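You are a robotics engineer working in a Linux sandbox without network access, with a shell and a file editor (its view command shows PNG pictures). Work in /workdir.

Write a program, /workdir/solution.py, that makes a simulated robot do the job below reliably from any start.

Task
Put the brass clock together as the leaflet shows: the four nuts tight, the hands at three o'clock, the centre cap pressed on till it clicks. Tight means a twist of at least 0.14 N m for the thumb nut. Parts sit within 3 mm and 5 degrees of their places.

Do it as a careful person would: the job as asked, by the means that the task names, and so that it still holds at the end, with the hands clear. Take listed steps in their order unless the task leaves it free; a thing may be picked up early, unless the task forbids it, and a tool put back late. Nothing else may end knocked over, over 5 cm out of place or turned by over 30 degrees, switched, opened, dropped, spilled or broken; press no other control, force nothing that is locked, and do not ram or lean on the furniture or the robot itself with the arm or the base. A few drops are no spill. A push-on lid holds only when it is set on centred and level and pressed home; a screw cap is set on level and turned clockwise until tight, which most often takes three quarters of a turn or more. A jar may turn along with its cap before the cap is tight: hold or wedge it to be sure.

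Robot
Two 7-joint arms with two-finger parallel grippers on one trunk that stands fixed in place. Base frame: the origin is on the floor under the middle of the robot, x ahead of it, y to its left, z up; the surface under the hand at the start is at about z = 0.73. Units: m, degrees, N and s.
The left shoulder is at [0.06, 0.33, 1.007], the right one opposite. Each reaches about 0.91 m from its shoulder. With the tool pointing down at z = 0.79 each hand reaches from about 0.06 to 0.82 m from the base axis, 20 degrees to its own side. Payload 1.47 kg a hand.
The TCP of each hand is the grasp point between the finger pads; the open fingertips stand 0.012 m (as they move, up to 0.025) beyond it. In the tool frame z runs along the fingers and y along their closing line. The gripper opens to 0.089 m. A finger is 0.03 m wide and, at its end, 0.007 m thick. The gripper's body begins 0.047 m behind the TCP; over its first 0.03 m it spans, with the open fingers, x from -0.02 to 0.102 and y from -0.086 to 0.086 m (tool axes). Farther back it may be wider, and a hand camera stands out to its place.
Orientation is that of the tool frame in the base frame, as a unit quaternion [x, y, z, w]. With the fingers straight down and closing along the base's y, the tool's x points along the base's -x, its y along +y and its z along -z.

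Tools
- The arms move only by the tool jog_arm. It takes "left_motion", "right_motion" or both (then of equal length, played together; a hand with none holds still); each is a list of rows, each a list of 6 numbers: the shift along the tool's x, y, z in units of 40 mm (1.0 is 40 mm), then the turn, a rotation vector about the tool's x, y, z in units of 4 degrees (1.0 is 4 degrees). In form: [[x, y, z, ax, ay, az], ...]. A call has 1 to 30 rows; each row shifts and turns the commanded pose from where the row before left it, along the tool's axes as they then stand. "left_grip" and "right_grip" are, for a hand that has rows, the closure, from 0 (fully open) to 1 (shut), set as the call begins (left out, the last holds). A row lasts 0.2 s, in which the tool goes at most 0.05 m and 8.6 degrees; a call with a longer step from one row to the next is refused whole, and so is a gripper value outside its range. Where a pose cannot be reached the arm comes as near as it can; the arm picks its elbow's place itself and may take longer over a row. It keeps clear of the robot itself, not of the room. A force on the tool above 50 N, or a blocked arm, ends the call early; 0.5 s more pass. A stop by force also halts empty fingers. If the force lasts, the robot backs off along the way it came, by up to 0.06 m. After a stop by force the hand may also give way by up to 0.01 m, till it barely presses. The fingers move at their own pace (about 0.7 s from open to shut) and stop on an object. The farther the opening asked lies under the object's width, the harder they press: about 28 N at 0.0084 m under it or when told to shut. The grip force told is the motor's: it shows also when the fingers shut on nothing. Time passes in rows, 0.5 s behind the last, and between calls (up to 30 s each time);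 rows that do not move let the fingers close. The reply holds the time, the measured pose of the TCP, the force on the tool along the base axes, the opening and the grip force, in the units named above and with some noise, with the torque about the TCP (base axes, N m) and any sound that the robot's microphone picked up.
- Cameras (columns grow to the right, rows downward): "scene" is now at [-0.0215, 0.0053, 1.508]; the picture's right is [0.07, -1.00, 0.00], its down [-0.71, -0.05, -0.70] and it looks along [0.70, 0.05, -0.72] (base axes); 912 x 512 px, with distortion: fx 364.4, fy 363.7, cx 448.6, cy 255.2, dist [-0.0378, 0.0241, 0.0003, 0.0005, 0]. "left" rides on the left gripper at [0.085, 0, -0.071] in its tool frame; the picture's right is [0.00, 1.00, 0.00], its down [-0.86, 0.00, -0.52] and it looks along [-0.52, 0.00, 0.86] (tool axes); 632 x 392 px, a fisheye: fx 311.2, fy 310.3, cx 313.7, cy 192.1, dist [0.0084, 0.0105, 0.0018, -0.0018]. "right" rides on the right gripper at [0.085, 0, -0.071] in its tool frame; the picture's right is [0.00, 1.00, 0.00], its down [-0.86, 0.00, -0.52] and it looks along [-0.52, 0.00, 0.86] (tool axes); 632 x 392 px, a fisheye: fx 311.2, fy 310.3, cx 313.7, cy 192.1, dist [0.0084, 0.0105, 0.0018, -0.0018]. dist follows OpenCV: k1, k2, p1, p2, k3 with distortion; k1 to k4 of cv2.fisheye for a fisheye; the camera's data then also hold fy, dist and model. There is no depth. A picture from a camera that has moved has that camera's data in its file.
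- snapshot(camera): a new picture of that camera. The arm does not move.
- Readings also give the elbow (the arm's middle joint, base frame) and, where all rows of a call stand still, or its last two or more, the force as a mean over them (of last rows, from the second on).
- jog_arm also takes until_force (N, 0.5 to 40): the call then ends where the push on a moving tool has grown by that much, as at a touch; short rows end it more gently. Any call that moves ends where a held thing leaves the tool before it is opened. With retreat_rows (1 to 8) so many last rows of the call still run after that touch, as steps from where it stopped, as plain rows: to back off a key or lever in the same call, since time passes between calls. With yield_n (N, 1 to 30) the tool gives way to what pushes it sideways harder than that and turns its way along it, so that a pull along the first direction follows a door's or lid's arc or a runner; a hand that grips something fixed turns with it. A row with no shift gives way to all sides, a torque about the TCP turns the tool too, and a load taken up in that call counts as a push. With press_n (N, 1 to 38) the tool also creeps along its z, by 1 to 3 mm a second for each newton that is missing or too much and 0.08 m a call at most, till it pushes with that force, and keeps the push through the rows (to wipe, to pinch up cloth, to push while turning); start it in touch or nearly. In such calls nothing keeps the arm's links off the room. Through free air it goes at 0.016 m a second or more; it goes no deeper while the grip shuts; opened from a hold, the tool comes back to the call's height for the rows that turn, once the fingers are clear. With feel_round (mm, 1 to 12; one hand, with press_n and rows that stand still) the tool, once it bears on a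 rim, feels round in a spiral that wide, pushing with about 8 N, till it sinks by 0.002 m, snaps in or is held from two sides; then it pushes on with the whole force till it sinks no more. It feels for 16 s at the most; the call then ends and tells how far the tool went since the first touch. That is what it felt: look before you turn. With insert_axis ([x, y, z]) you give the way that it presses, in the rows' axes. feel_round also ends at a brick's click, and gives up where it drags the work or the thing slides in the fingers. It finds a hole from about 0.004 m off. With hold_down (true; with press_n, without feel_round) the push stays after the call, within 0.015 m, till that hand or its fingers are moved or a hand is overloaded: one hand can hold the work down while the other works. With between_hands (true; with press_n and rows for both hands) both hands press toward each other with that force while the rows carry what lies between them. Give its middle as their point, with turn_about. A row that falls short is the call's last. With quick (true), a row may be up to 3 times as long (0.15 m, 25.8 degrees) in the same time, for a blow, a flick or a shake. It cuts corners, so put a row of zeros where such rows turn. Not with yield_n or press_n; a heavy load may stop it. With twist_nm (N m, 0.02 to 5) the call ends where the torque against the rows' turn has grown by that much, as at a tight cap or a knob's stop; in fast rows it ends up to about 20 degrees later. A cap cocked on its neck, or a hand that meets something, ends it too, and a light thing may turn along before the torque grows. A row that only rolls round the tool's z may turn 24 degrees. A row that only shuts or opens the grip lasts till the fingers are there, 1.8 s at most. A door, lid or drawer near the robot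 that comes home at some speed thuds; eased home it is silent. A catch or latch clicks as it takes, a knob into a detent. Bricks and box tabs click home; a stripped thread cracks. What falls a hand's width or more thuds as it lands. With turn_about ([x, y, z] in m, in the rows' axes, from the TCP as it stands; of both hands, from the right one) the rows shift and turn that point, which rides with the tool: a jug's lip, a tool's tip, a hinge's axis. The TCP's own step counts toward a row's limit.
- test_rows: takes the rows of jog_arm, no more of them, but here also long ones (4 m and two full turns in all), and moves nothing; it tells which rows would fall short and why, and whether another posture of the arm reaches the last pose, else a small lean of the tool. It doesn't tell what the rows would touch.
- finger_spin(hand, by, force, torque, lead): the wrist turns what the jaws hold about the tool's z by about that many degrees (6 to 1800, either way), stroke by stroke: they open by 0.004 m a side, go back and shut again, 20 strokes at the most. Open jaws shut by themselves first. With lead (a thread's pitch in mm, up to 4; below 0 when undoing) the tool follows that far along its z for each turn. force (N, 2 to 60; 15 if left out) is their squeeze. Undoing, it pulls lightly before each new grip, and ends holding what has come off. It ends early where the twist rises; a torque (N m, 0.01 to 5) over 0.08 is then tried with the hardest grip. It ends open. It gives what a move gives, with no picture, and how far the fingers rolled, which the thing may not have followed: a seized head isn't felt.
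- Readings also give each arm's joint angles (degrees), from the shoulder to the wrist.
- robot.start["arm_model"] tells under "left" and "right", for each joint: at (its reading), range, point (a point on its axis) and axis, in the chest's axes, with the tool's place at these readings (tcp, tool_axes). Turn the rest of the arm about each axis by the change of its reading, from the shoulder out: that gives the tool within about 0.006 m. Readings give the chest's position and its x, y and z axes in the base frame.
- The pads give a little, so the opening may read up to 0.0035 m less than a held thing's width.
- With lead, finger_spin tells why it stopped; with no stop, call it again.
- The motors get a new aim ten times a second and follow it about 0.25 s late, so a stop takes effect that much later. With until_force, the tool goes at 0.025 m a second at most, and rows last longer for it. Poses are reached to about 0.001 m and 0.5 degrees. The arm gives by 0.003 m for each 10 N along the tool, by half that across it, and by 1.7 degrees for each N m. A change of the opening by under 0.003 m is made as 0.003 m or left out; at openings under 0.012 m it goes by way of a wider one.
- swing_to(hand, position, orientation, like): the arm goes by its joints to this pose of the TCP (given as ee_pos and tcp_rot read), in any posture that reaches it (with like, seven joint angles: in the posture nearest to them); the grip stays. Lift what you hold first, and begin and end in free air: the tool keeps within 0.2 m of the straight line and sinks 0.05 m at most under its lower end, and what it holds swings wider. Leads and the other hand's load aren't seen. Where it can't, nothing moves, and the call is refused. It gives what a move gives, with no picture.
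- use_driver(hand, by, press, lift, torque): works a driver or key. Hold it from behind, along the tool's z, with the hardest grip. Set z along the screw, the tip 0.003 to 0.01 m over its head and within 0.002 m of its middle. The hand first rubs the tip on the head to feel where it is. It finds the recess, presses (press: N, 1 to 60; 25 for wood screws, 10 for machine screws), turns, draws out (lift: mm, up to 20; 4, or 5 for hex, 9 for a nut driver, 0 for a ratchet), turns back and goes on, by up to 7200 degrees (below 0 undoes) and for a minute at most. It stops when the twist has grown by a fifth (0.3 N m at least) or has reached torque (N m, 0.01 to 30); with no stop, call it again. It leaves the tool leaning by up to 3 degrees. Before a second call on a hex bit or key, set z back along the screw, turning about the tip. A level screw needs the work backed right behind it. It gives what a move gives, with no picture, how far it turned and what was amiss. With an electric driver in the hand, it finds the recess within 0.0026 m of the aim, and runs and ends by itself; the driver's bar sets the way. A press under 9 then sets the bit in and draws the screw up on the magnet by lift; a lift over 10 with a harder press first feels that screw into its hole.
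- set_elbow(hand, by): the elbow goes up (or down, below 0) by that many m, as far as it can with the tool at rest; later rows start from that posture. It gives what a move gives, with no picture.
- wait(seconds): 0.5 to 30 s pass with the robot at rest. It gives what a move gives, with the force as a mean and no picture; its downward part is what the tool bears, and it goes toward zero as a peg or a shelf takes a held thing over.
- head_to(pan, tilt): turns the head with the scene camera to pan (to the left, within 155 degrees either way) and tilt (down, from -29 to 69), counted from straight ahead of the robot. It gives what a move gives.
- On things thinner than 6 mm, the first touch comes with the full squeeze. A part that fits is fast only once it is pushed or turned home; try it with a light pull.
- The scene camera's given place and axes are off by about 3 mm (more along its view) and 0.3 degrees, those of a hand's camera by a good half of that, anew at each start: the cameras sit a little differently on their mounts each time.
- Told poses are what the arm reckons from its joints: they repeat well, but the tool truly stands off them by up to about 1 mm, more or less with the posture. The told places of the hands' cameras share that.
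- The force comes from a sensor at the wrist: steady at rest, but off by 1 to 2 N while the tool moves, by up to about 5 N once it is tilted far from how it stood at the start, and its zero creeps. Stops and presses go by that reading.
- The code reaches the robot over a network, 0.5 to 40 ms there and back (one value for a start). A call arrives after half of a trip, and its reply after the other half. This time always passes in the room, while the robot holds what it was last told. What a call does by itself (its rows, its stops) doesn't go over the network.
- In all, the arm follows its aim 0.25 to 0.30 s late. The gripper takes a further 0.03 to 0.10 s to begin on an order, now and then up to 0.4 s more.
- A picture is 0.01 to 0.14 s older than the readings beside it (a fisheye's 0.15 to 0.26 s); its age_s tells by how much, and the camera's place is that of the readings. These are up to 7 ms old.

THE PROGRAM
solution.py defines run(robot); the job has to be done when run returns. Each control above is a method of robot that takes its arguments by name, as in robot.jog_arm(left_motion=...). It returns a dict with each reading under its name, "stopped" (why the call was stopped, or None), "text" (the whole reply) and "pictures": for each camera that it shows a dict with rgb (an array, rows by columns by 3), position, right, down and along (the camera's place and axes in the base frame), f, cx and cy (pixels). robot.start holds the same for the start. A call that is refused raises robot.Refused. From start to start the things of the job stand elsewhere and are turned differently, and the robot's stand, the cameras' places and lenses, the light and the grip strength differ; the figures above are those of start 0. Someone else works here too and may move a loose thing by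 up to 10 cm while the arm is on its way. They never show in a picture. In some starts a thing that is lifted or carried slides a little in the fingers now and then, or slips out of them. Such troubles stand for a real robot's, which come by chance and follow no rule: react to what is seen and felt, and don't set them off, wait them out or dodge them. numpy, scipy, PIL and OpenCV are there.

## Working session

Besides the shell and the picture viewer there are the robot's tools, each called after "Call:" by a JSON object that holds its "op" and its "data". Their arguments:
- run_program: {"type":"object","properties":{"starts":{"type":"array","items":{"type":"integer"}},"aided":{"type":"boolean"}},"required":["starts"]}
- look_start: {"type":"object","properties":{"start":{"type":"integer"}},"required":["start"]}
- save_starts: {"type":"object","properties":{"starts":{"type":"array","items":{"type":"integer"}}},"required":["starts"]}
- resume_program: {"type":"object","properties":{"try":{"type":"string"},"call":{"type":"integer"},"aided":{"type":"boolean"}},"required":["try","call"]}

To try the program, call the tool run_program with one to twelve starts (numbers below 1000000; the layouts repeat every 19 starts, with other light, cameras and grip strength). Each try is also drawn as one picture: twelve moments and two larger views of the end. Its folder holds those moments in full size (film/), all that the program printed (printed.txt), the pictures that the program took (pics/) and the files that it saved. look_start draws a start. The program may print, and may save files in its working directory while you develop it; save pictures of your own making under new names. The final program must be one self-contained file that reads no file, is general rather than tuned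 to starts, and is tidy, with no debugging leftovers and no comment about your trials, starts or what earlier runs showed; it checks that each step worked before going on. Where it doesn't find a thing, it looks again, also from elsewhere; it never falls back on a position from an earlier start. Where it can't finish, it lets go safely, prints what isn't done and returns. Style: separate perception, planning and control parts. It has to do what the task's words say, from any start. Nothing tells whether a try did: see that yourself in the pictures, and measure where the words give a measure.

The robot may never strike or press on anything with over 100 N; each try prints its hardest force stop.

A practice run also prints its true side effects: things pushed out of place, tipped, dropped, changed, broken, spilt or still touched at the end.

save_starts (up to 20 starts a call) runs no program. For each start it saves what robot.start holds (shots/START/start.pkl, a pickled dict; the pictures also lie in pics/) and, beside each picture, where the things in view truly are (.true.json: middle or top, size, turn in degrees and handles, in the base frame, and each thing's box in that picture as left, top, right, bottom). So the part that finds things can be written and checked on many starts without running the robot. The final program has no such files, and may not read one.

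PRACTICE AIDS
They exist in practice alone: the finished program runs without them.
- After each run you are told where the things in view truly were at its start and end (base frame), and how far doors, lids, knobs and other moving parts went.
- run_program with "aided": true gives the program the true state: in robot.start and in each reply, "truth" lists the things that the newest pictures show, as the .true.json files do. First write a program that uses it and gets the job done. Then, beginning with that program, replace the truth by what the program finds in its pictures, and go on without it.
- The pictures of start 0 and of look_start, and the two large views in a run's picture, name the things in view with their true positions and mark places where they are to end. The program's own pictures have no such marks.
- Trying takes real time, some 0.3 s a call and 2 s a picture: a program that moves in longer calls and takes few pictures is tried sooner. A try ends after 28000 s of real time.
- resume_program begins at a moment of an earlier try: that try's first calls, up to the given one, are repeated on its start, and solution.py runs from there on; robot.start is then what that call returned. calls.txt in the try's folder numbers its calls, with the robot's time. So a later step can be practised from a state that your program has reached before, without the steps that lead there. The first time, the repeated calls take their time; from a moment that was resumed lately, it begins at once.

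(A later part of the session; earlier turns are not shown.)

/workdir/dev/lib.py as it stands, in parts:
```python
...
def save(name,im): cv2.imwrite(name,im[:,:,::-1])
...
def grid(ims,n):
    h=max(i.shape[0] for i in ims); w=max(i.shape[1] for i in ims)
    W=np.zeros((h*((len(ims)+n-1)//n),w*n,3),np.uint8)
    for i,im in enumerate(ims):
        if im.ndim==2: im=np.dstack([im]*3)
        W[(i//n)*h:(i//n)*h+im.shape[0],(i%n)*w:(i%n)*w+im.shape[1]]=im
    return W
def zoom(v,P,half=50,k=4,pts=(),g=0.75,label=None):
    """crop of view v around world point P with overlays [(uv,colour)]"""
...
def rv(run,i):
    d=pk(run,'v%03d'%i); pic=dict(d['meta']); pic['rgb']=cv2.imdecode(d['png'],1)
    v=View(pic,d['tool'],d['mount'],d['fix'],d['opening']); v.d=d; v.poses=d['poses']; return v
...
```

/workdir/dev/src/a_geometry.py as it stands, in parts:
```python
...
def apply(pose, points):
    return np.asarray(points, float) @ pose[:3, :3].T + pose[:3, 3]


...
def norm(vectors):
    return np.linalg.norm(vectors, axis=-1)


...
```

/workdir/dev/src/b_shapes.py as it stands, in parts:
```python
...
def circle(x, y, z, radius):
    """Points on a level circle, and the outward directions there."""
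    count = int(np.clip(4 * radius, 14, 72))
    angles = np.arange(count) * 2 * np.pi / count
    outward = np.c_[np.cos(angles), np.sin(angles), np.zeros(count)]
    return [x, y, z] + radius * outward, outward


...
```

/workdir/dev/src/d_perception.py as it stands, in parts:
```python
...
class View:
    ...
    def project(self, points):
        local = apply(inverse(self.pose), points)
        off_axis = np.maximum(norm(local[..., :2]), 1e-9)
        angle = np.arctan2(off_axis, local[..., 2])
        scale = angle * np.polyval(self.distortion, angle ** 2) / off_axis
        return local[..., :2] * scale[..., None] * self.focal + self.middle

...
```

```bash
cd /workdir; ls runs/016_start0 runs/016_start0/film runs/016_start0/pics | head -80; cat runs/016_start0/notes.txt; tail -40 runs/016_start0/log.txt | cut -c1-330
```

```text
runs/016_start0:
calls.txt
film
film.png
log.txt
notes.txt
pics
printed.txt
solution.py
state_hour_hand.pkl
state_hour_wheel.pkl
state_minute_hand.pkl
v100.pkl
v101.pkl
v102.pkl
v103.pkl
v104.pkl
v105.pkl
v106.pkl
v107.pkl
v108.pkl
v109.pkl
v110.pkl
v111.pkl
v112.pkl
v113.pkl
v114.pkl
v115.pkl
v116.pkl
v117.pkl
v118.pkl
v119.pkl
v120.pkl
v121.pkl
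v122.pkl
v123.pkl

runs/016_start0/film:
00_878s.png
01_928s.png
02_928s.png
03_977s.png
04_1031s.png
05_1031s.png
06_1088s.png
07_1088s.png
08_1145s.png
09_1206s.png
10_1206s.png
11_1247s.png

runs/016_start0/pics:
662_right.json
662_right.png
668_left.json
668_left.png
676_left.json
676_left.png
681_left.json
681_left.png
685_left.json
685_left.png
699_left.json
699_left.png
704_right.json
704_right.png
712_right.json
712_right.png
717_right.json
717_right.png
721_right.json
721_right.png
733_right.json
733_right.png
736_right.json
736_right.png
744_right.json
744_right.png
749_right.json
749_right.png
c606 v100 take hour wheel left yaw -2 lean 0 (668.35 228.64 744.01 yaw 13.13) s0.88 n108 [0.21 -1.51 0.03]
c614 v101   gripped w 11.8 off [-0.17 0.62 0.23] F [-0.50 0.30 0.70]
c614 v101   both (668.26 228.47 743.71 yaw 13.13) s0.88 n148 last (668.31 228.21 743.71 yaw 13.13) s0.93 n40 in hand [0.08 -0.15 20.68] plan [0.00 -0.00 20.60]
c619 v102   hold 0.93 40 [-0.23 0.01 0.19] [0.01 -0.78 0.00] w 11.8
c619 v102   clock (607.13 19.74 745.54 yaw -1.66) s0.72 n711 [-0.67 -0.46 -0.46]
c623 v103   hold 0.80 40 [0.21 0.02 -0.13] [0.01 -0.03 0.00] w 11.8
c623 v103   clock both (606.87 19.76 745.74 yaw -1.71) s0.67 n1397
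c623 v103   clock (606.80 19.77 745.74 yaw -1.75) s0.65 n681 [-0.33 0.03 -0.26]
c627 v103   insert [0.00 0.00 0.00] from [0.11 0.54 43.12] to [0.61 0.54 19.72] True F [1.00 -0.50 -0.30]
c629 v103   insert [-0.16 -0.16 -0.00] from [0.71 0.54 22.72] to [0.31 0.44 19.02] True F [1.40 1.10 -0.90]
c631 v103   insert [1.23 0.30 -0.00] from [1.11 0.14 21.92] to [1.21 0.14 -0.18] True F [-0.30 0.00 0.60]
c636 v104   clock (606.67 19.78 745.51 yaw -1.77) s0.66 n691 [-0.13 0.02 -0.49]
c636 v104   seated 0.70 (-0.18 -0.70 -0.41 yaw -0.00)
c636 v104 == done hour wheel t=1098
c641 v105 take hour hand right yaw -4 lean 0 (601.13 -287.87 743.45 yaw -4.45) s0.93 n100 [-0.60 -1.51 -0.04]
c649 v106   gripped w 14.1 off [0.30 0.37 -0.48] F [-0.20 -0.60 0.20]
c649 v106   both (601.12 -287.92 743.14 yaw -3.59) s0.87 n190 last (601.14 -287.90 743.14 yaw -3.47) s0.79 n90 in hand [-0.22 -0.33 22.99] plan [0.00 0.00 22.20]
c654 v107   hold 0.92 91 [-0.52 -0.15 0.74] [0.04 0.17 0.20] w 14.1
c654 v107   clock (607.53 21.09 745.75 yaw -1.22) s0.80 n645 [0.86 1.30 -0.25]
c658 v108   hold 0.73 90 [0.04 -0.05 0.38] [-0.00 1.93 -0.04] w 14.1
c658 v108   clock both (607.49 21.28 745.97 yaw -1.25) s0.70 n1288
c658 v108   clock (607.49 21.37 745.97 yaw -1.25) s0.65 n639 [-0.03 0.28 -0.03]
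c662 v108   insert [0.00 0.00 0.00] from [0.06 0.61 27.61] to [-0.34 0.71 16.31] True F [-0.50 -0.80 0.40]
c664 v108   insert [0.08 -0.20 0.00] from [-0.44 -0.89 19.31] to [0.06 -0.09 -0.89] True F [-0.30 -0.60 0.30]
c669 v109   clock (607.38 21.24 745.90 yaw -1.19) s0.65 n708 [-0.11 -0.12 -0.10]
c669 v109   seated 0.83 (0.04 0.21 -1.84 yaw 0.94)
c669 v109 == done hour hand t=1145
c672 v110 take minute hand right yaw -4 lean 0 (598.02 -328.41 743.47 yaw -4.83) s0.95 n121 [-0.68 -1.15 -0.02]
c680 v111   gripped w 14.1 off [0.31 0.48 -0.17] F [-0.40 -0.60 0.00]
c680 v111   both (597.98 -328.38 743.40 yaw -4.61) s0.82 n233 last (597.94 -328.42 743.40 yaw -4.13) s0.72 n112 in hand [-0.37 -0.50 22.44] plan [0.00 0.00 22.20]
c685 v112   hold 0.69 112 [-0.48 0.03 0.53] [-0.00 1.57 -0.07] w 14.1
c685 v112   clock (607.11 20.92 745.90 yaw -1.19) s0.73 n624 [-0.27 -0.32 -0.10]
c689 v113   hold 0.76 112 [-0.18 -0.00 0.21] [0.03 1.14 -0.02] w 14.1
c689 v113   clock both (606.86 20.94 746.09 yaw -1.28) s0.67 n1220
c689 v113   clock (606.72 20.97 746.09 yaw -1.32) s0.66 n596 [-0.39 0.05 0.09]
c693 v113   insert [0.00 0.00 0.00] from [0.21 -0.69 19.36] to [0.21 -0.39 -0.54] True F [-0.70 -0.50 0.50]
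c698 v114   clock (606.78 21.09 745.96 yaw -1.29) s0.66 n651 [0.06 0.12 -0.04]
c698 v114   seated 0.61 (0.03 -0.14 -0.53 yaw -0.32)
c698 v114 == done minute hand t=1188
c703 v115 take cap left yaw -45 lean 0 (609.32 139.29 730.00 yaw 15.00) s0.69 n49 [-0.92 -0.97 -0.00]
c711 v116   gripped w 14.8 off [-0.03 0.17 0.32] F [-0.20 0.00 0.40]
c711 v116   both (609.30 139.31 729.60 yaw 15.00) s0.70 n82 last (609.31 139.20 729.60 yaw 15.00) s0.65 n34 in hand [0.20 -0.08 21.48] plan [-0.00 0.00 21.40]
c716 v117   hold 0.85 34 [0.20 0.02 -0.45] [0.04 3.33 -0.00] w 14.8
c716 v117   clock (606.67 20.12 745.41 yaw -1.67) s0.75 n601 [-0.11 -0.97 -0.59]
c720 v118   hold 0.59 34 [0.54 0.04 -0.64] [-0.01 1.51 0.00] w 14.8
c720 v118   clock both (606.53 20.37 745.63 yaw -1.56) s0.65 n1141
c720 v118   clock (606.52 20.38 745.63 yaw -1.55) s0.63 n547 [-0.15 0.26 -0.37]
c724 v118   cap on [0.94 -0.23 7.12] True [0.50 -0.60 0.80]
c727 v119   press 8 [1.14 -0.33 1.12] True [0.30 -0.30 1.30]
c730 v120   press 16 [2.24 -0.93 -1.28] False [-1.70 1.10 13.40]
c733 v121   press 24 [2.74 -1.13 -5.58] False [-5.20 2.90 23.10]
c736 v122   press 32 [2.34 -1.43 -11.18] False [-5.30 3.00 22.90]
721 jog_arm {'left_motion': 2}
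   time_s: 1221.4 | left_ee_pos: [0.6078, 0.0201, 0.874] | left_tcp_rot: [0.962, -0.271, -0.004, -0.001] | left_force: [-0.2, 0.0, 0.0] | left_wrist_torque: [0.01, -0.01, -0.03] | left_grip_width: 0.0148 | left_gripper_force: 27.8 | left_joint angles: [25.4, 36.5, 5.5, 81.2, -3.7, 63.0, 0.1] | right_ee_pos: [0.5, -0.3599, 0.9602
722 jog_arm {'left_motion': 2}
   time_s: 1222.3 | left_ee_pos: [0.6061, 0.0203, 0.8693] | left_tcp_rot: [0.962, -0.272, -0.005, -0.001] | left_force: [0.2, -0.1, 0.2] | left_wrist_torque: [0.03, 0.04, -0.03] | left_grip_width: 0.0148 | left_gripper_force: 27.6 | left_joint angles: [25.5, 36.5, 5.5, 82.0, -3.8, 62.2, 0.2] | right_ee_pos: [0.5, -0.3599, 0.9602
723 jog_arm {'left_motion': 2}
   time_s: 1223.3 | left_ee_pos: [0.6071, 0.0204, 0.8655] | left_tcp_rot: [0.962, -0.271, -0.004, -0.001] | left_force: [-0.6, 0.1, 0.2] | left_wrist_torque: [-0.01, -0.08, -0.02] | left_grip_width: 0.0148 | left_gripper_force: 27.8 | left_joint angles: [25.4, 36.9, 5.5, 82.1, -3.8, 61.7, 0.1] | right_ee_pos: [0.5, -0.3599, 0.96
724 jog_arm {'until_force': 3.0, 'left_motion': 12}
   time_s: 1225.0 | left_ee_pos: [0.6074, 0.0201, 0.8631] | left_tcp_rot: [0.962, -0.271, -0.004, -0.001] | left_force: [0.5, -0.6, 0.8] | left_wrist_torque: [-0.04, -0.07, -0.01] | left_grip_width: 0.0148 | left_gripper_force: 27.9 | left_joint angles: [25.4, 37.1, 5.5, 82.1, -3.8, 61.5, 0.2] | right_ee_pos: [0.5, -0.3599, 0.96
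725 wait {'seconds': 0.5}
   time_s: 1226.0 | left_ee_pos: [0.6069, 0.0203, 0.8639] | left_tcp_rot: [0.962, -0.272, -0.003, -0.001] | left_force: [1.5, -1.8, 1.1] | left_mean force: [1.2, -1.41, 0.85] | left_wrist_torque: [-0.06, -0.09, -0.02] | left_grip_width: 0.0148 | left_gripper_force: 28.0 | left_joint angles: [25.4, 36.8, 5.6, 82.5, -3.8, 61.2, 0.
726 snapshot {'camera': 'left'}
   taken
727 jog_arm {'until_force': 8, 'left_motion': 27}
   time_s: 1230.3 | left_ee_pos: [0.6076, 0.02, 0.8571] | left_tcp_rot: [0.962, -0.272, -0.002, 0.0] | left_force: [0.3, -0.3, 1.3] | left_wrist_torque: [-0.08, -0.06, -0.01] | left_grip_width: 0.0148 | left_gripper_force: 28.1 | left_joint angles: [25.4, 37.3, 5.5, 82.9, -3.8, 60.2, 0.2] | right_ee_pos: [0.5, -0.3599, 0.9602] |
728 wait {'seconds': 0.5}
   time_s: 1231.4 | left_ee_pos: [0.6075, 0.02, 0.8571] | left_tcp_rot: [0.962, -0.272, 0.001, 0.0] | left_force: [2.9, -2.1, -0.2] | left_mean force: [2.44, -1.92, 0.15] | left_wrist_torque: [-0.12, -0.09, -0.01] | left_grip_width: 0.0148 | left_gripper_force: 27.9 | left_joint angles: [25.3, 37.0, 5.6, 83.4, -3.8, 59.7, 0.2] |
729 snapshot {'camera': 'left'}
   taken
730 jog_arm {'until_force': 16, 'left_motion': 18}
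   time_s: 1235.5 | left_ee_pos: [0.6087, 0.0194, 0.8547] | left_tcp_rot: [0.962, -0.272, 0.0, -0.001] | left_force: [-1.7, 1.1, 13.4] | left_wrist_torque: [0.01, -0.01, -0.04] | left_grip_width: 0.0148 | left_gripper_force: 27.5 | left_joint angles: [25.5, 37.6, 5.5, 82.9, -4.0, 59.7, 0.3] | right_ee_pos: [0.4998, -0.3599, 0.96
731 wait {'seconds': 0.5}
   time_s: 1236.6 | left_ee_pos: [0.6085, 0.0194, 0.8533] | left_tcp_rot: [0.962, -0.272, 0.0, -0.001] | left_force: [-0.9, -0.3, 11.6] | left_mean force: [-1.23, 0.3, 12.41] | left_wrist_torque: [0.01, -0.04, -0.04] | left_grip_width: 0.0148 | left_gripper_force: 27.4 | left_joint angles: [25.4, 37.6, 5.5, 83.0, -4.0, 59.5, 0.2
732 snapshot {'camera': 'left'}
   taken
733 jog_arm {'until_force': 24, 'left_motion': 15}
   time_s: 1240.1 | left_ee_pos: [0.6092, 0.0192, 0.8504] | left_tcp_rot: [0.962, -0.271, 0.003, -0.001] | left_force: [-5.2, 2.9, 23.1] | left_wrist_torque: [0.1, 0.03, -0.02] | left_grip_width: 0.0148 | left_gripper_force: 27.8 | left_joint angles: [25.5, 37.8, 5.4, 83.3, -4.1, 58.8, 0.4] | right_ee_pos: [0.4995, -0.3598, 0.96
734 wait {'seconds': 0.5}
   time_s: 1241.2 | left_ee_pos: [0.6092, 0.0192, 0.8503] | left_tcp_rot: [0.962, -0.271, 0.003, -0.001] | left_force: [-5.0, 3.0, 22.9] | left_mean force: [-5.11, 2.81, 22.93] | left_wrist_torque: [0.08, 0.03, -0.02] | left_grip_width: 0.0148 | left_gripper_force: 28.2 | left_joint angles: [25.5, 37.8, 5.4, 83.3, -4.1, 58.8, 0.
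735 snapshot {'camera': 'left'}
   taken
736 jog_arm {'until_force': 32, 'left_motion': 9}
   time_s: 1243.5 | left_ee_pos: [0.6088, 0.0189, 0.8448] | left_tcp_rot: [0.962, -0.271, 0.003, -0.001] | left_force: [-5.3, 3.0, 22.9] | left_wrist_torque: [0.05, 0.04, -0.03] | left_grip_width: 0.0144 | left_gripper_force: 28.0 | left_joint angles: [25.5, 38.2, 5.4, 83.7, -4.1, 58.0, 0.4] | right_ee_pos: [0.4995, -0.3598, 0.9
737 wait {'seconds': 0.5}
   time_s: 1244.6 | left_ee_pos: [0.6088, 0.0189, 0.8448] | left_tcp_rot: [0.962, -0.271, 0.003, -0.001] | left_force: [-5.3, 2.9, 22.9] | left_mean force: [-5.27, 3.0, 22.87] | left_wrist_torque: [0.06, 0.03, -0.02] | left_grip_width: 0.0144 | left_gripper_force: 28.6 | left_joint angles: [25.5, 38.2, 5.4, 83.7, -4.1, 58.0, 0.4
738 snapshot {'camera': 'left'}
   taken
739 jog_arm {'left_motion': 1, 'left_grip': 0.7637795275590551}
   time_s: 1246.0 | left_ee_pos: [0.6087, 0.0189, 0.8446] | left_tcp_rot: [0.962, -0.271, 0.003, -0.001] | left_force: [-0.2, 0.1, 0.2] | left_mean force: [-0.18, -0.09, 0.42] | left_wrist_torque: [-0.01, -0.01, -0.02] | left_grip_width: 0.0211 | left_gripper_force: 0.1 | left_joint angles: [25.5, 38.1, 5.5, 83.9, -4.2, 57.9, 0.
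740 jog_arm {'left_motion': 4}
   time_s: 1247.3 | left_ee_pos: [0.6069, 0.0209, 0.8438] | left_tcp_rot: [0.962, -0.271, -0.003, -0.003] | left_force: [-0.2, 0.0, -0.1] | left_wrist_torque: [0.01, -0.01, -0.03] | left_grip_width: 0.0211 | left_gripper_force: 0.0 | left_joint angles: [25.4, 38.1, 5.5, 83.8, -4.2, 58.7, 0.4] | right_ee_pos: [0.5, -0.3599, 0.960
```

```bash
cd /workdir; cat > /tmp/a.py <<'E'
exec(open('/workdir/dev/lib.py').read())
ims=[]
for i in (115,116,118,119,120,121,122,123):
    v=rv(16,i); P=apply(v.poses['back plate'],[0,0,82]) if i>116 else v.poses['cap'][:3,3]+[0,0,6]
    ims.append(zoom(v,P,half=65,k=3,label=str(i)))
save('pics/a.png',grid(ims,4))
E
python /tmp/a.py; tail -22 runs/016_start0/log.txt | cut -c1-100 | head -5; cat runs/016_start0/printed.txt
```

```text
730 jog_arm {'until_force': 16, 'left_motion': 18}
   time_s: 1235.5 | left_ee_pos: [0.6087, 0.0194, 0.8547] | left_tcp_rot: [0.962, -0.272, 0.0, -0.00
731 wait {'seconds': 0.5}
   time_s: 1236.6 | left_ee_pos: [0.6085, 0.0194, 0.8533] | left_tcp_rot: [0.962, -0.272, 0.0, -0.00
732 snapshot {'camera': 'left'}
Not done: the left arm fell short of its target
```

View /workdir/pics/a.png

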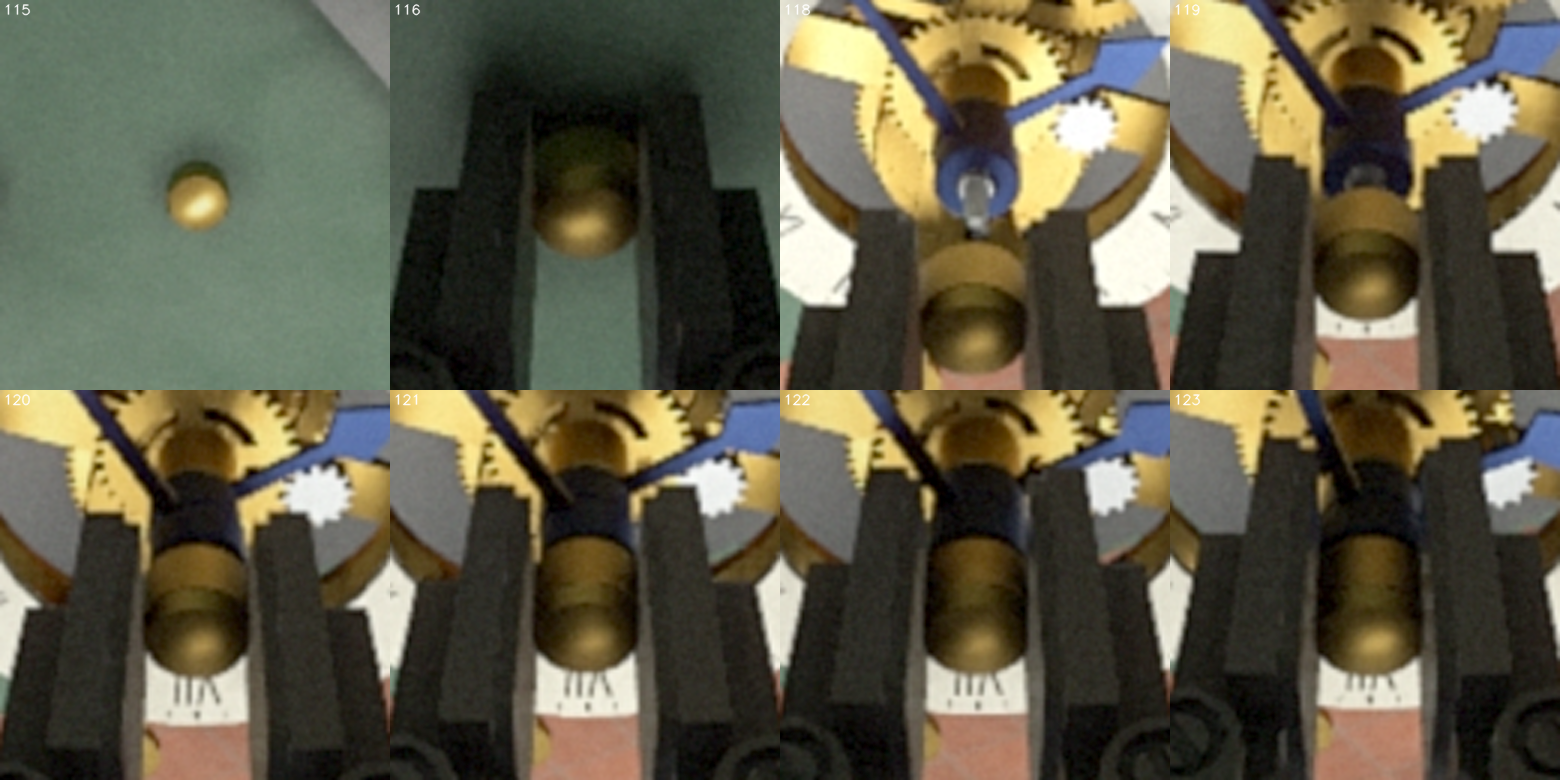

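View /workdir/runs/016_start0/film.png

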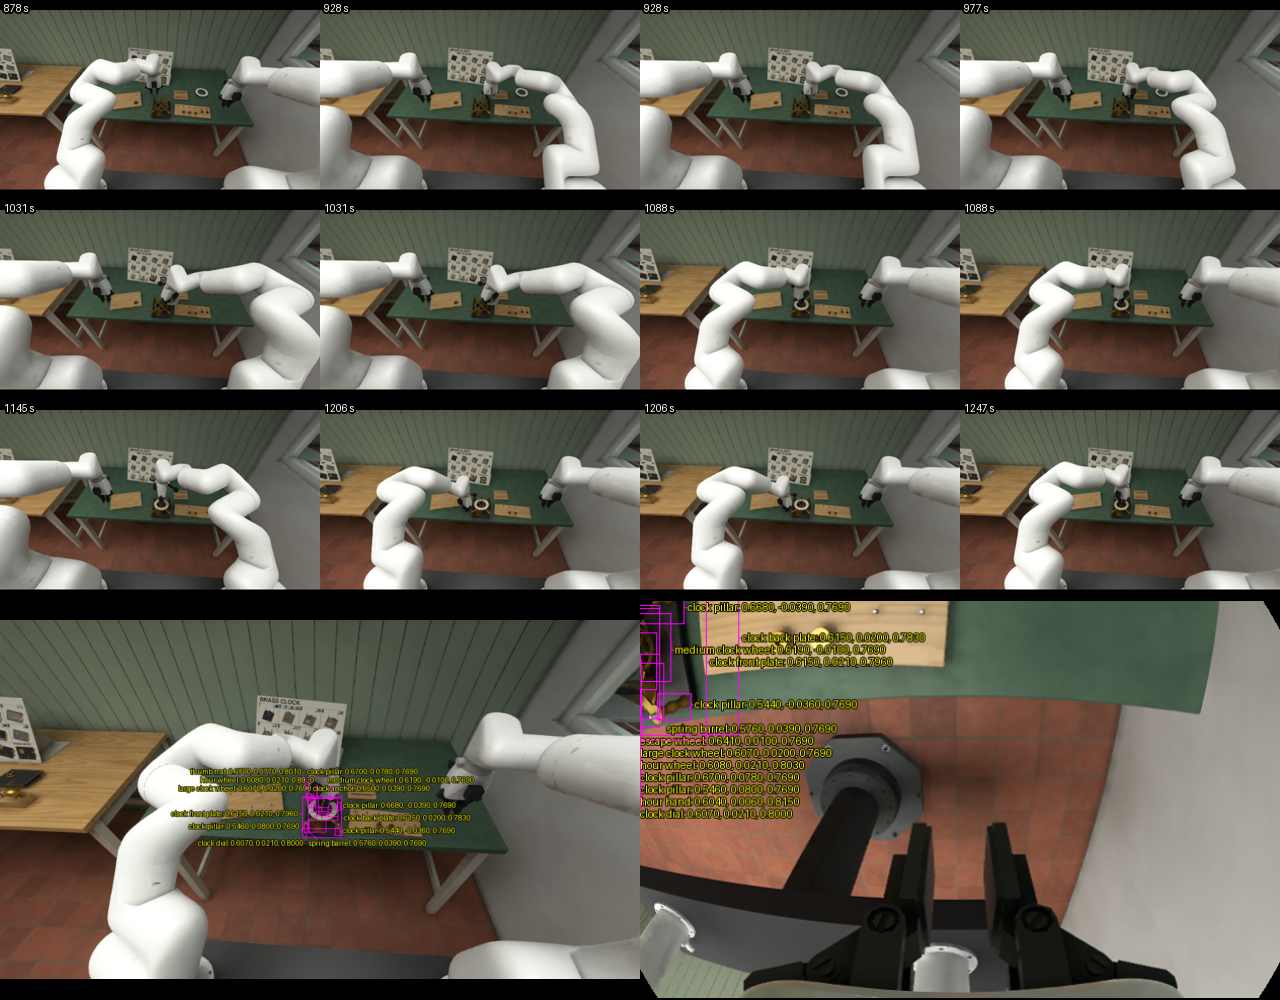

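```bash
cd /workdir; cat > /tmp/a.py <<'E'
exec(open('/workdir/dev/lib.py').read())
ims=[]
for i in (118,119,120,121,122,123):
    v=rv(16,i); C=v.poses['back plate']; 
    P=apply(C,[0,0,84])
    pts=[]
    toward=(v.eye-P); toward[2]=0; toward/=norm(toward)
    for z,col in ((65,(255,0,0)),(73,(255,0,0)),(81,(0,255,0)),(82,(0,255,255)),(90,(255,255,0))):
        c,_=circle(0,0,z,7); w=apply(C,c); keep=(w-P)@toward>0
        pts.append((v.project(w[keep]),col))
    ims.append(zoom(v,P,half=48,k=5,pts=pts,label='%d z=%.1f'%(i,v.tool[2,3]),g=0.5))
save('pics/a.png',grid(ims,3))
E
python /tmp/a.py; grep -n -i "sound\|microph\|click" runs/0*/log.txt | head -5 | cut -c1-300
```

```text
(no output)
```

View /workdir/pics/a.png

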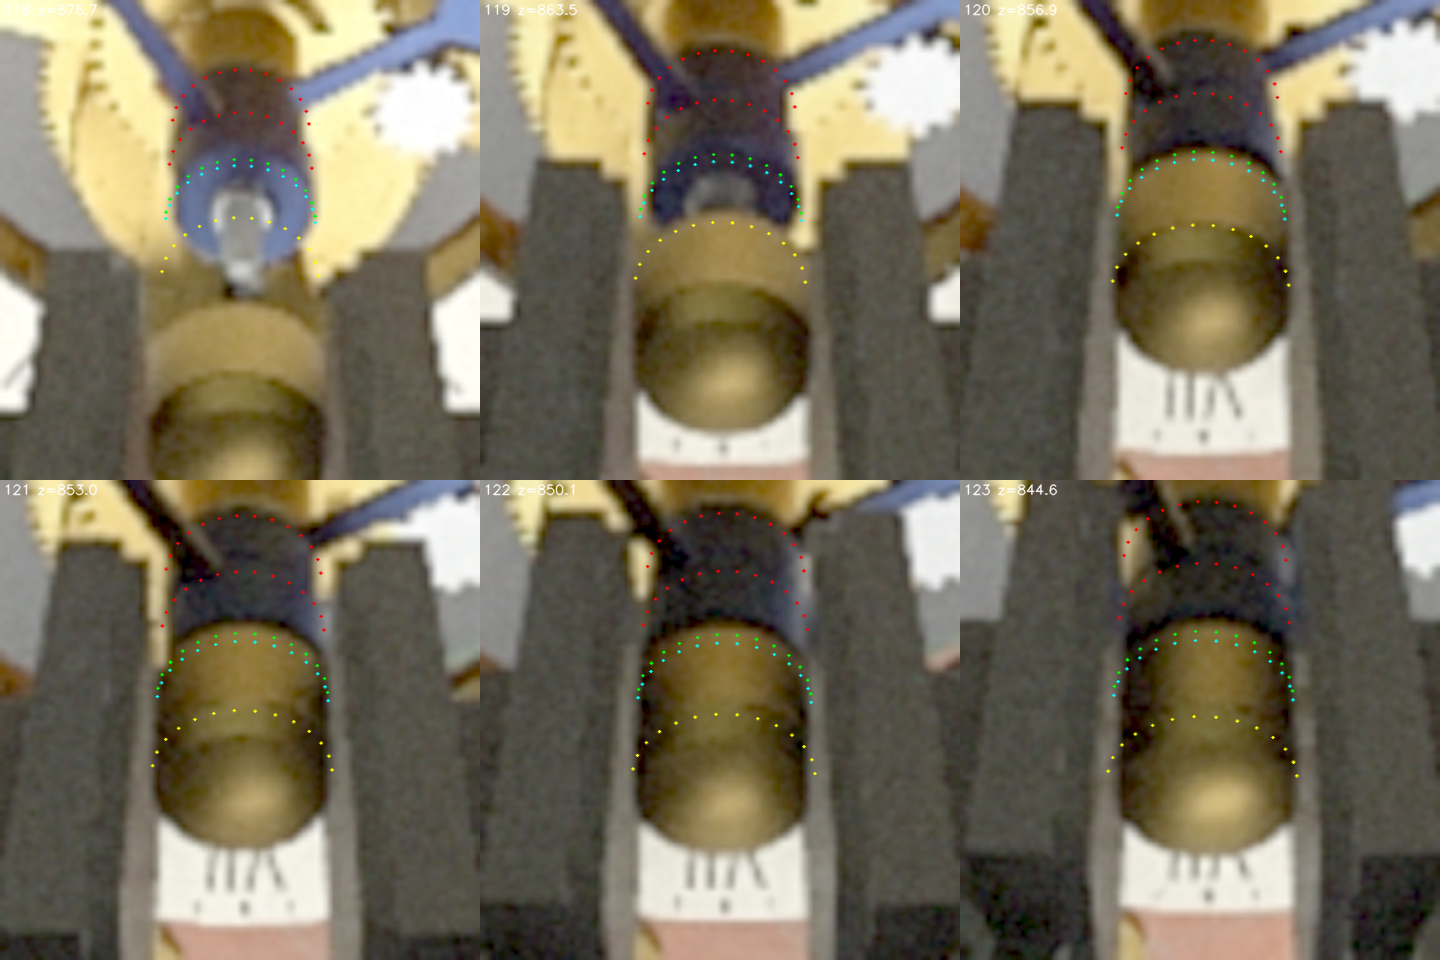

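View /workdir/pics/leaflet.png

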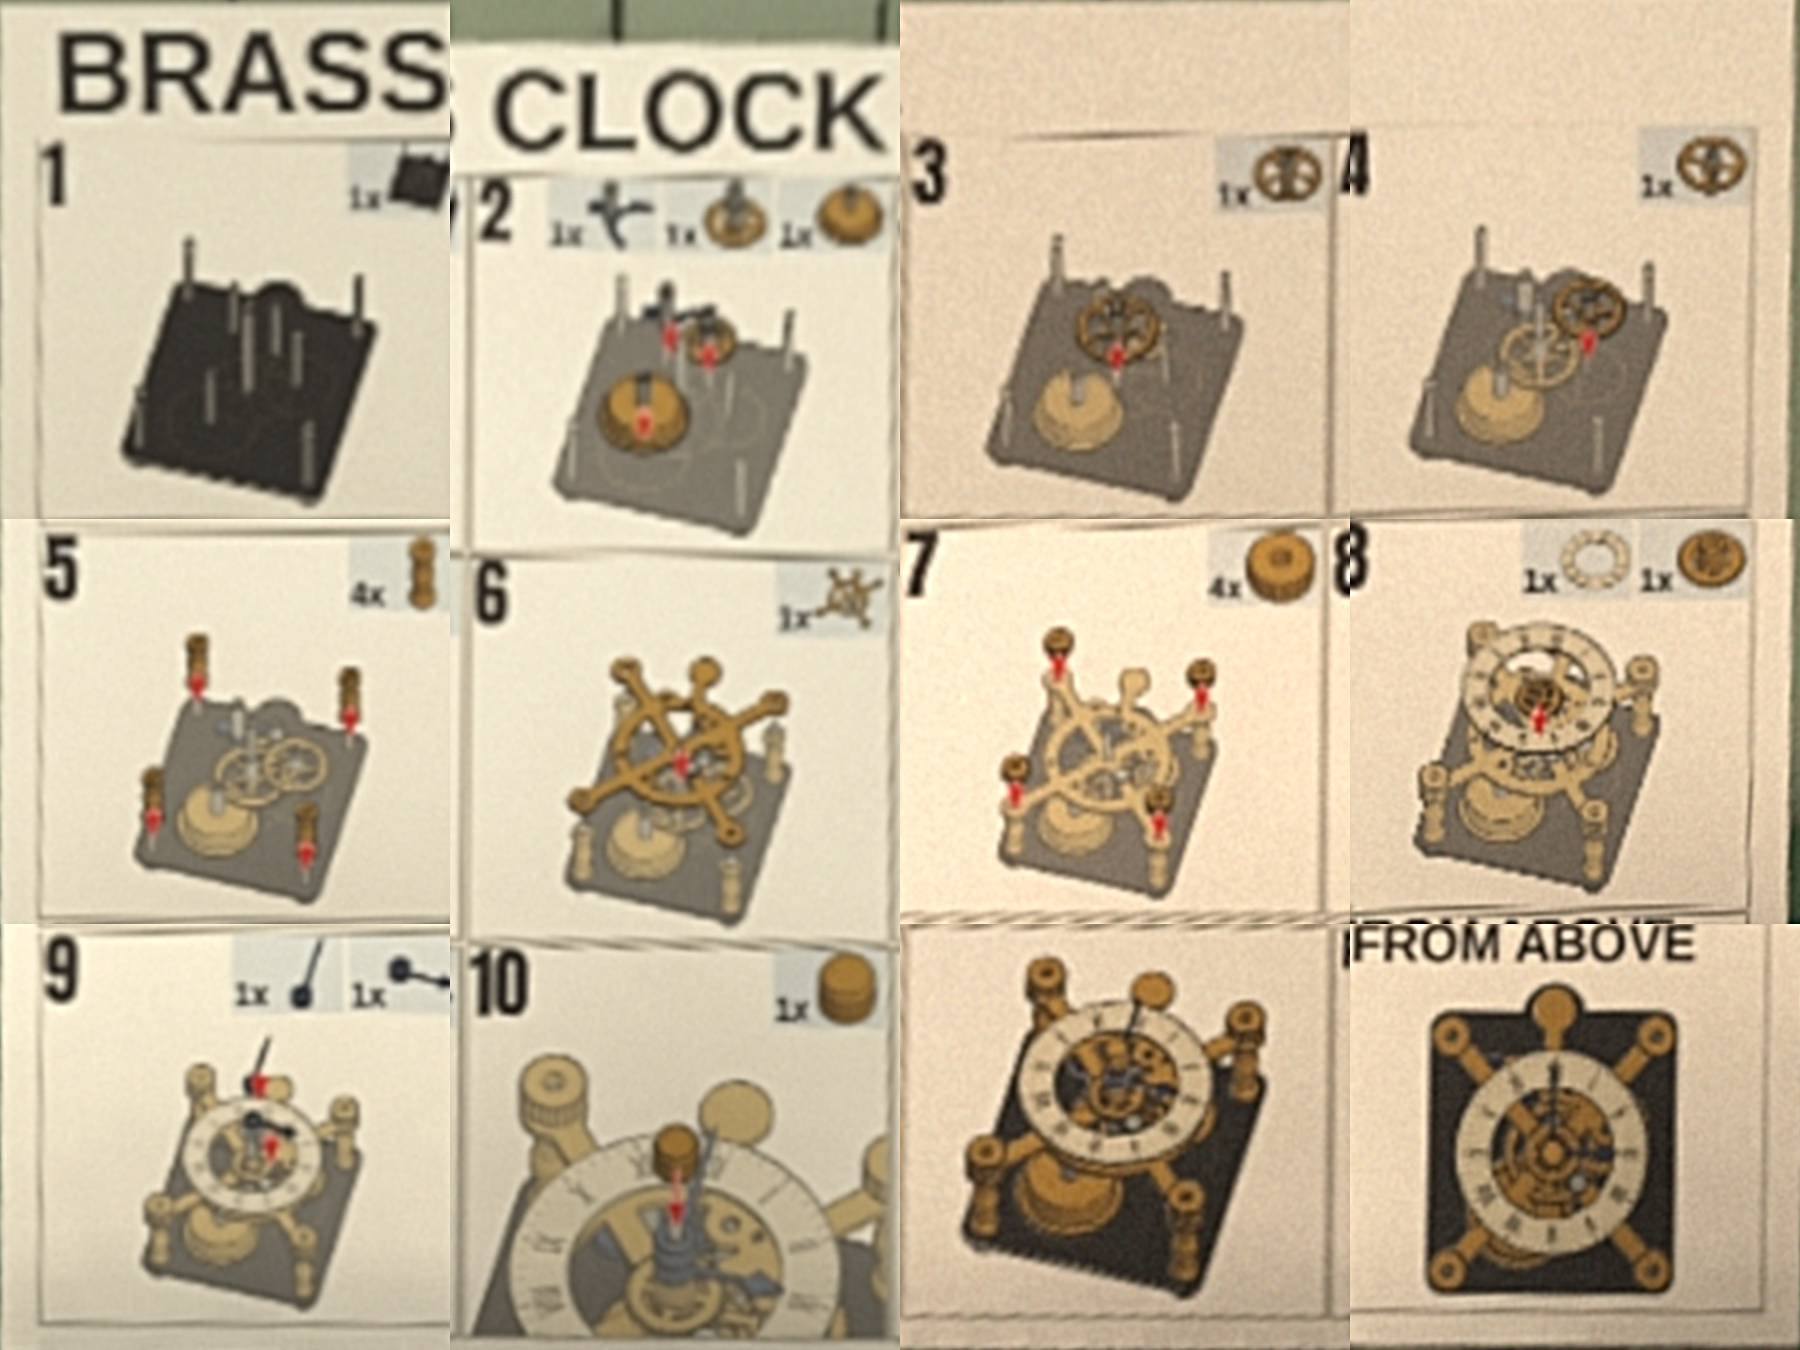

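```bash
cd /workdir; grep -A1 -E "^(724|727|730|733|736) " runs/016_start0/log.txt | sed 's/| right_ee_pos.*right_joint angles: \[[^]]*\]//' | cut -c1-900; tail -20 runs/016_start0/calls.txt | cut -c1-200; grep -ho "| [a-zA-Z ]*:" runs/0*/log.txt | sort | uniq -c | sort -rn | head -40
```

```text
724 jog_arm {'until_force': 3.0, 'left_motion': 12}
   time_s: 1225.0 | left_ee_pos: [0.6074, 0.0201, 0.8631] | left_tcp_rot: [0.962, -0.271, -0.004, -0.001] | left_force: [0.5, -0.6, 0.8] | left_wrist_torque: [-0.04, -0.07, -0.01] | left_grip_width: 0.0148 | left_gripper_force: 27.9 | left_joint angles: [25.4, 37.1, 5.5, 82.1, -3.8, 61.5, 0.2]  | stopped in row 6 (left hand): the force on the tool changed by as much as was asked; the commanded pose now lies on the row's line, as far along as the tool got
--
727 jog_arm {'until_force': 8, 'left_motion': 27}
   time_s: 1230.3 | left_ee_pos: [0.6076, 0.02, 0.8571] | left_tcp_rot: [0.962, -0.272, -0.002, 0.0] | left_force: [0.3, -0.3, 1.3] | left_wrist_torque: [-0.08, -0.06, -0.01] | left_grip_width: 0.0148 | left_gripper_force: 28.1 | left_joint angles: [25.4, 37.3, 5.5, 82.9, -3.8, 60.2, 0.2]  | stopped in row 19 (left hand): the force on the tool changed by as much as was asked; the commanded pose now lies on the row's line, as far along as the tool got
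--
730 jog_arm {'until_force': 16, 'left_motion': 18}
   time_s: 1235.5 | left_ee_pos: [0.6087, 0.0194, 0.8547] | left_tcp_rot: [0.962, -0.272, 0.0, -0.001] | left_force: [-1.7, 1.1, 13.4] | left_wrist_torque: [0.01, -0.01, -0.04] | left_grip_width: 0.0148 | left_gripper_force: 27.5 | left_joint angles: [25.5, 37.6, 5.5, 82.9, -4.0, 59.7, 0.3] 
--
733 jog_arm {'until_force': 24, 'left_motion': 15}
   time_s: 1240.1 | left_ee_pos: [0.6092, 0.0192, 0.8504] | left_tcp_rot: [0.962, -0.271, 0.003, -0.001] | left_force: [-5.2, 2.9, 23.1] | left_wrist_torque: [0.1, 0.03, -0.02] | left_grip_width: 0.0148 | left_gripper_force: 27.8 | left_joint angles: [25.5, 37.8, 5.4, 83.3, -4.1, 58.8, 0.4] 
--
736 jog_arm {'until_force': 32, 'left_motion': 9}
   time_s: 1243.5 | left_ee_pos: [0.6088, 0.0189, 0.8448] | left_tcp_rot: [0.962, -0.271, 0.003, -0.001] | left_force: [-5.3, 3.0, 22.9] | left_wrist_torque: [0.05, 0.04, -0.03] | left_grip_width: 0.0144 | left_gripper_force: 28.0 | left_joint angles: [25.5, 38.2, 5.4, 83.7, -4.1, 58.0, 0.4]  | heard: snap
721 1221.4 s jog_arm
722 1222.3 s jog_arm
723 1223.3 s jog_arm
724 1225.0 s jog_arm
725 1226.0 s wait
726 1226.0 s snapshot
727 1230.3 s jog_arm
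728 1231.4 s wait
729 1231.4 s snapshot
730 1235.5 s jog_arm
731 1236.6 s wait
732 1236.6 s snapshot
733 1240.1 s jog_arm
734 1241.2 s wait
735 1241.2 s snapshot
736 1243.5 s jog_arm
737 1244.6 s wait
738 1244.6 s snapshot
739 1246.0 s jog_arm
740 1247.3 s jog_arm
    198 | chest position:
    198 | chest axes:
      8 | strokes:
      8 | fingers rolled:
      2 | stopped:
      1 | heard:
```

```bash
cd /workdir; grep -v "clock\|hold" runs/015_start0/notes.txt | cut -c1-420; grep -A1 finger_spin runs/01*/log.txt | sed 's/| right_ee_pos.*right_joint angles: \[[^]]*\]//' | cut -c1-1100; nproc; free -g
```

```text
c516 v87 take nut 2 right yaw 26 lean 0 (589.46 -147.68 743.45 yaw -4.23) s0.95 n73 [0.94 -1.17 -0.04]
c524 v88   gripped w 21.8 off [-0.22 0.22 0.26] F [-0.10 -0.20 0.00]
c524 v88   both (589.59 -147.48 744.35 yaw -4.23) s0.95 n142 last (589.42 -147.40 744.35 yaw -4.23) s0.94 n69 in hand [0.25 -0.39 20.08] plan [0.00 0.00 21.24]
c537 v90   nut on [-0.48 0.05 5.42] True [-0.50 -0.60 -0.20]
c538 v90   back [0.02 0.55 5.82] [0.50 -0.10 -0.20]
c539 v90   first None [-0.38 -0.05 5.62] [-2.40 -1.60 3.50] [0.07, -0.01, 0.03] 916.40
c540 v90   first None [-0.78 0.05 5.42] [-4.00 -1.70 3.90] [0.05, 0.05, 0.03] 917.70
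c541 v90   first None [-0.78 0.95 5.32] [-3.80 -0.50 2.80] [0.11, 0.01, 0.03] 919.10
c542 v90   first None [-0.28 0.95 5.12] [-1.80 0.10 3.90] [0.03, 0.03, 0.03] 920.40
c544 v90   fast True [-0.28 0.95 5.12] [0.10 2.00 -0.20]
c549 v91   stroke None [-0.28 0.95 4.32] [-0.90 -1.80 0.70] [0.09, -0.03, -0.01] 21.50 933.20
c552 v91   stroke None [-0.18 1.05 2.82] [-0.60 0.90 1.80] [0.08, -0.02, 0.0] 21.50 943.90
c555 v91   stroke None [-0.38 0.55 1.62] [-5.10 -2.10 1.80] [-0.03, 0.02, 0.03] 21.80 953.90
c558 v91   stroke None [-0.08 0.95 0.02] [-0.70 1.10 1.20] [0.11, 0.0, -0.01] 21.10 963.90
c561 v91   stroke None [0.22 0.95 -1.48] [0.10 1.50 0.00] [0.1, -0.03, 0.03] 21.50 973.50
c565 v92   spin True [-0.38 0.75 -3.58] ['fingers rolled: 248.0', 'strokes: 4', 'stopped: the twist at the wrist rose to the torque asked for'] t 1002.80
c569 v93   seated 0.91 (0.04 0.04 0.17 yaw 0.00 tilt 0.1)
c569 v93 == done nut 2 t=1006
c572 v94 take dial right yaw 25 lean 12 (824.27 -324.62 728.68 yaw -20.05) s0.97 n372 [-2.17 -0.72 -0.44]
c580 v95   gripped w 20.4 off [0.20 -0.44 0.25] F [-0.30 -0.60 -0.20]
c580 v95   both (824.17 -324.66 728.53 yaw -19.98) s0.70 n652 last (824.07 -324.70 728.53 yaw -19.84) s0.38 n280 in hand [-0.32 43.74 21.42] plan [-0.00 43.20 21.81]
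c593 v97   insert [0.00 0.00 0.00] from [-0.26 -0.45 6.02] to [0.54 -0.55 -1.18] True F [1.10 -1.00 -1.00]
c600 v99   seated 0.81 (-0.46 0.90 -0.77 yaw -0.14 tilt 1.3)
c600 v99 == done dial t=1048
c605 v100 take hour wheel left yaw -2 lean 0 (668.20 229.05 744.00 yaw 13.13) s0.87 n108 [0.06 -1.11 0.02]
c613 v101   gripped w 11.8 off [-0.12 0.28 0.50] F [-0.30 0.10 0.40]
c613 v101   both (668.18 228.90 743.52 yaw 13.13) s0.89 n149 last (668.24 228.90 743.52 yaw 13.13) s0.95 n41 in hand [0.29 -0.11 20.58] plan [0.00 -0.00 20.60]
runs/012_start0/log.txt:485 finger_spin {'hand': 'left', 'by': 360, 'force': 15, 'torque': 0.17, 'lead': 1.0}
runs/012_start0/log.txt-   time_s: 699.5 | left_ee_pos: [0.6701, 0.0761, 0.8305] | left_tcp_rot: [0.143, 0.99, 0.002, 0.004] | left_force: [-0.6, 0.4, 0.1] | left_mean force: [-0.51, 0.16, -0.43] | left_wrist_torque: [-0.08, -0.08, -0.01] | left_grip_width: 0.0329 | left_gripper_force: 0.1 | left_joint angles: [-0.6, 51.7, 36.9, 72.1, -31.6, 65.7, -158.1]  | fingers rolled: 360.0 | strokes: 3
--
runs/012_start0/log.txt:488 finger_spin {'hand': 'left', 'by': 360, 'force': 15, 'torque': 0.17, 'lead': 1.0}
runs/012_start0/log.txt-   time_s: 727.5 | left_ee_pos: [0.6713, 0.0764, 0.8295] | left_tcp_rot: [0.145, 0.989, 0.0, 0.004] | left_force: [-0.2, 0.0, 0.1] | left_mean force: [-0.44, -0.02, -0.4] | left_wrist_torque: [-0.01, -0.02, 0.0] | left_grip_width: 0.0329 | left_gripper_force: 0.0 | left_joint angles: [0.0, 51.6, 35.7, 71.9, -30.5, 65.3, -159.0]  | fingers rolled: 360.0 | strokes: 3
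--
runs/012_start0/log.txt:491 finger_spin {'hand': 'left', 'by': 360, 'force': 15, 'torque': 0.17, 'lead': 1.0}
runs/012_start0/log.txt-   time_s: 755.8 | left_ee_pos: [0.6702, 0.0768, 0.8288] | left_tcp_rot: [0.148, 0.989, -0.003, 0.004] | left_force: [-0.5, -0.2, -0.1] | left_mean force: [-0.46, -0.05, -0.43] | left_wrist_torque: [0.02, -0.05, -0.01] | left_grip_width: 0.0329 | left_gripper_force: 0.0 | left_joint angles: [-0.1, 51.3, 35.5, 72.5, -29.8, 64.7, -159.5]  | fingers rolled: 360.0 | strokes: 3
--
runs/012_start0/log.txt:494 finger_spin {'hand': 'left', 'by': 360, 'force': 15, 'torque': 0.17, 'lead': 1.0}
runs/012_start0/log.txt-   time_s: 783.5 | left_ee_pos: [0.6703, 0.0768, 0.8274] | left_tcp_rot: [0.148, 0.989, -0.004, 0.005] | left_force: [-0.3, -0.2, 0.1] | left_mean force: [-0.3, -0.07, -0.41] | left_wrist_torque: [0.02, -0.02, -0.01] | left_grip_width: 0.0329 | left_gripper_force: 0.0 | left_joint angles: [-0.1, 51.1, 35.2, 72.9, -29.6, 64.2, -159.7]  | fingers rolled: 360.0 | strokes: 3
--
runs/012_start0/log.txt:497 finger_spin {'hand': 'left', 'by': 360, 'force': 15, 'torque': 0.17, 'lead': 1.0}
runs/012_start0/log.txt-   time_s: 811.2 | left_ee_pos: [0.671, 0.0766, 0.8264] | left_tcp_rot: [0.149, 0.989, -0.003, 0.005] | left_force: [-0.3, 0.4, 0.0] | left_mean force: [-0.25, 0.27, -0.45] | left_wrist_torque: [-0.07, -0.03, 0.0] | left_grip_width: 0.0329 | left_gripper_force: 0.1 | left_joint angles: [0.2, 51.3, 34.9, 72.6, -29.6, 64.3, -159.8]  | fingers rolled: 360.0 | strokes: 3
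--
runs/012_start0/log.txt:500 finger_spin {'hand': 'left', 'by': 360, 'force': 15, 'torque': 0.17, 'lead': 1.0}
runs/012_start0/log.txt-   time_s: 838.9 | left_ee_pos: [0.67, 0.0772, 0.8249] | left_tcp_rot: [0.148, 0.989, -0.003, 0.005] | left_force: [0.0, 0.2, -0.2] | left_mean force: [-0.1, 0.18, -0.37] | left_wrist_torque: [-0.03, 0.02, -0.01] | left_grip_width: 0.0329 | left_gripper_force: 0.0 | left_joint angles: [0.0, 51.2, 35.0, 73.1, -29.6, 63.9, -159.7]  | fingers rolled: 360.0 | strokes: 3
--
runs/012_start0/log.txt:503 finger_spin {'hand': 'left', 'by': 360, 'force': 15, 'torque': 0.17, 'lead': 1.0}
runs/012_start0/log.txt-   time_s: 872.1 | left_ee_pos: [0.67, 0.0767, 0.824] | left_tcp_rot: [0.998, 0.07, 0.004, 0.002] | left_force: [-0.4, 0.0, 0.0] | left_mean force: [-0.19, 0.18, -0.09] | left_wrist_torque: [0.0, -0.04, 0.0] | left_grip_width: 0.0337 | left_gripper_force: 0.0 | left_joint angles: [23.9, 45.9, -2.0, 73.9, 1.7, 59.8, 29.7]  | fingers rolled: 206.0 | strokes: 4 | stopped: the twist at the wrist rose to the torque asked for
--
runs/015_start0/log.txt:565 finger_spin {'hand': 'right', 'by': 1080, 'torque': 0.2, 'lead': 1.0}
runs/015_start0/log.txt-   time_s: 1002.8 | left_ee_pos: [0.5001, 0.3594, 0.9598] | left_tcp_rot: [1.0, 0.003, 0.0, -0.001] | left_force: [-0.7, 0.3, 0.3] | left_mean force: [-0.65, 0.2, 0.29] | left_wrist_torque: [-0.04, -0.09, -0.04] | left_grip_width: 0.0278 | left_gripper_force: 0.1 | left_joint angles: [-5.0, -4.9, 1.1, 123.7, 0.0, 61.2, -3.6]  | fingers rolled: 248.0 | strokes: 4 | stopped: the twist at the wrist rose to the torque asked for
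2
               total        used        free      shared  buff/cache   available
Mem:               3           0           3           0           0           3
Swap:              0           0           0
```

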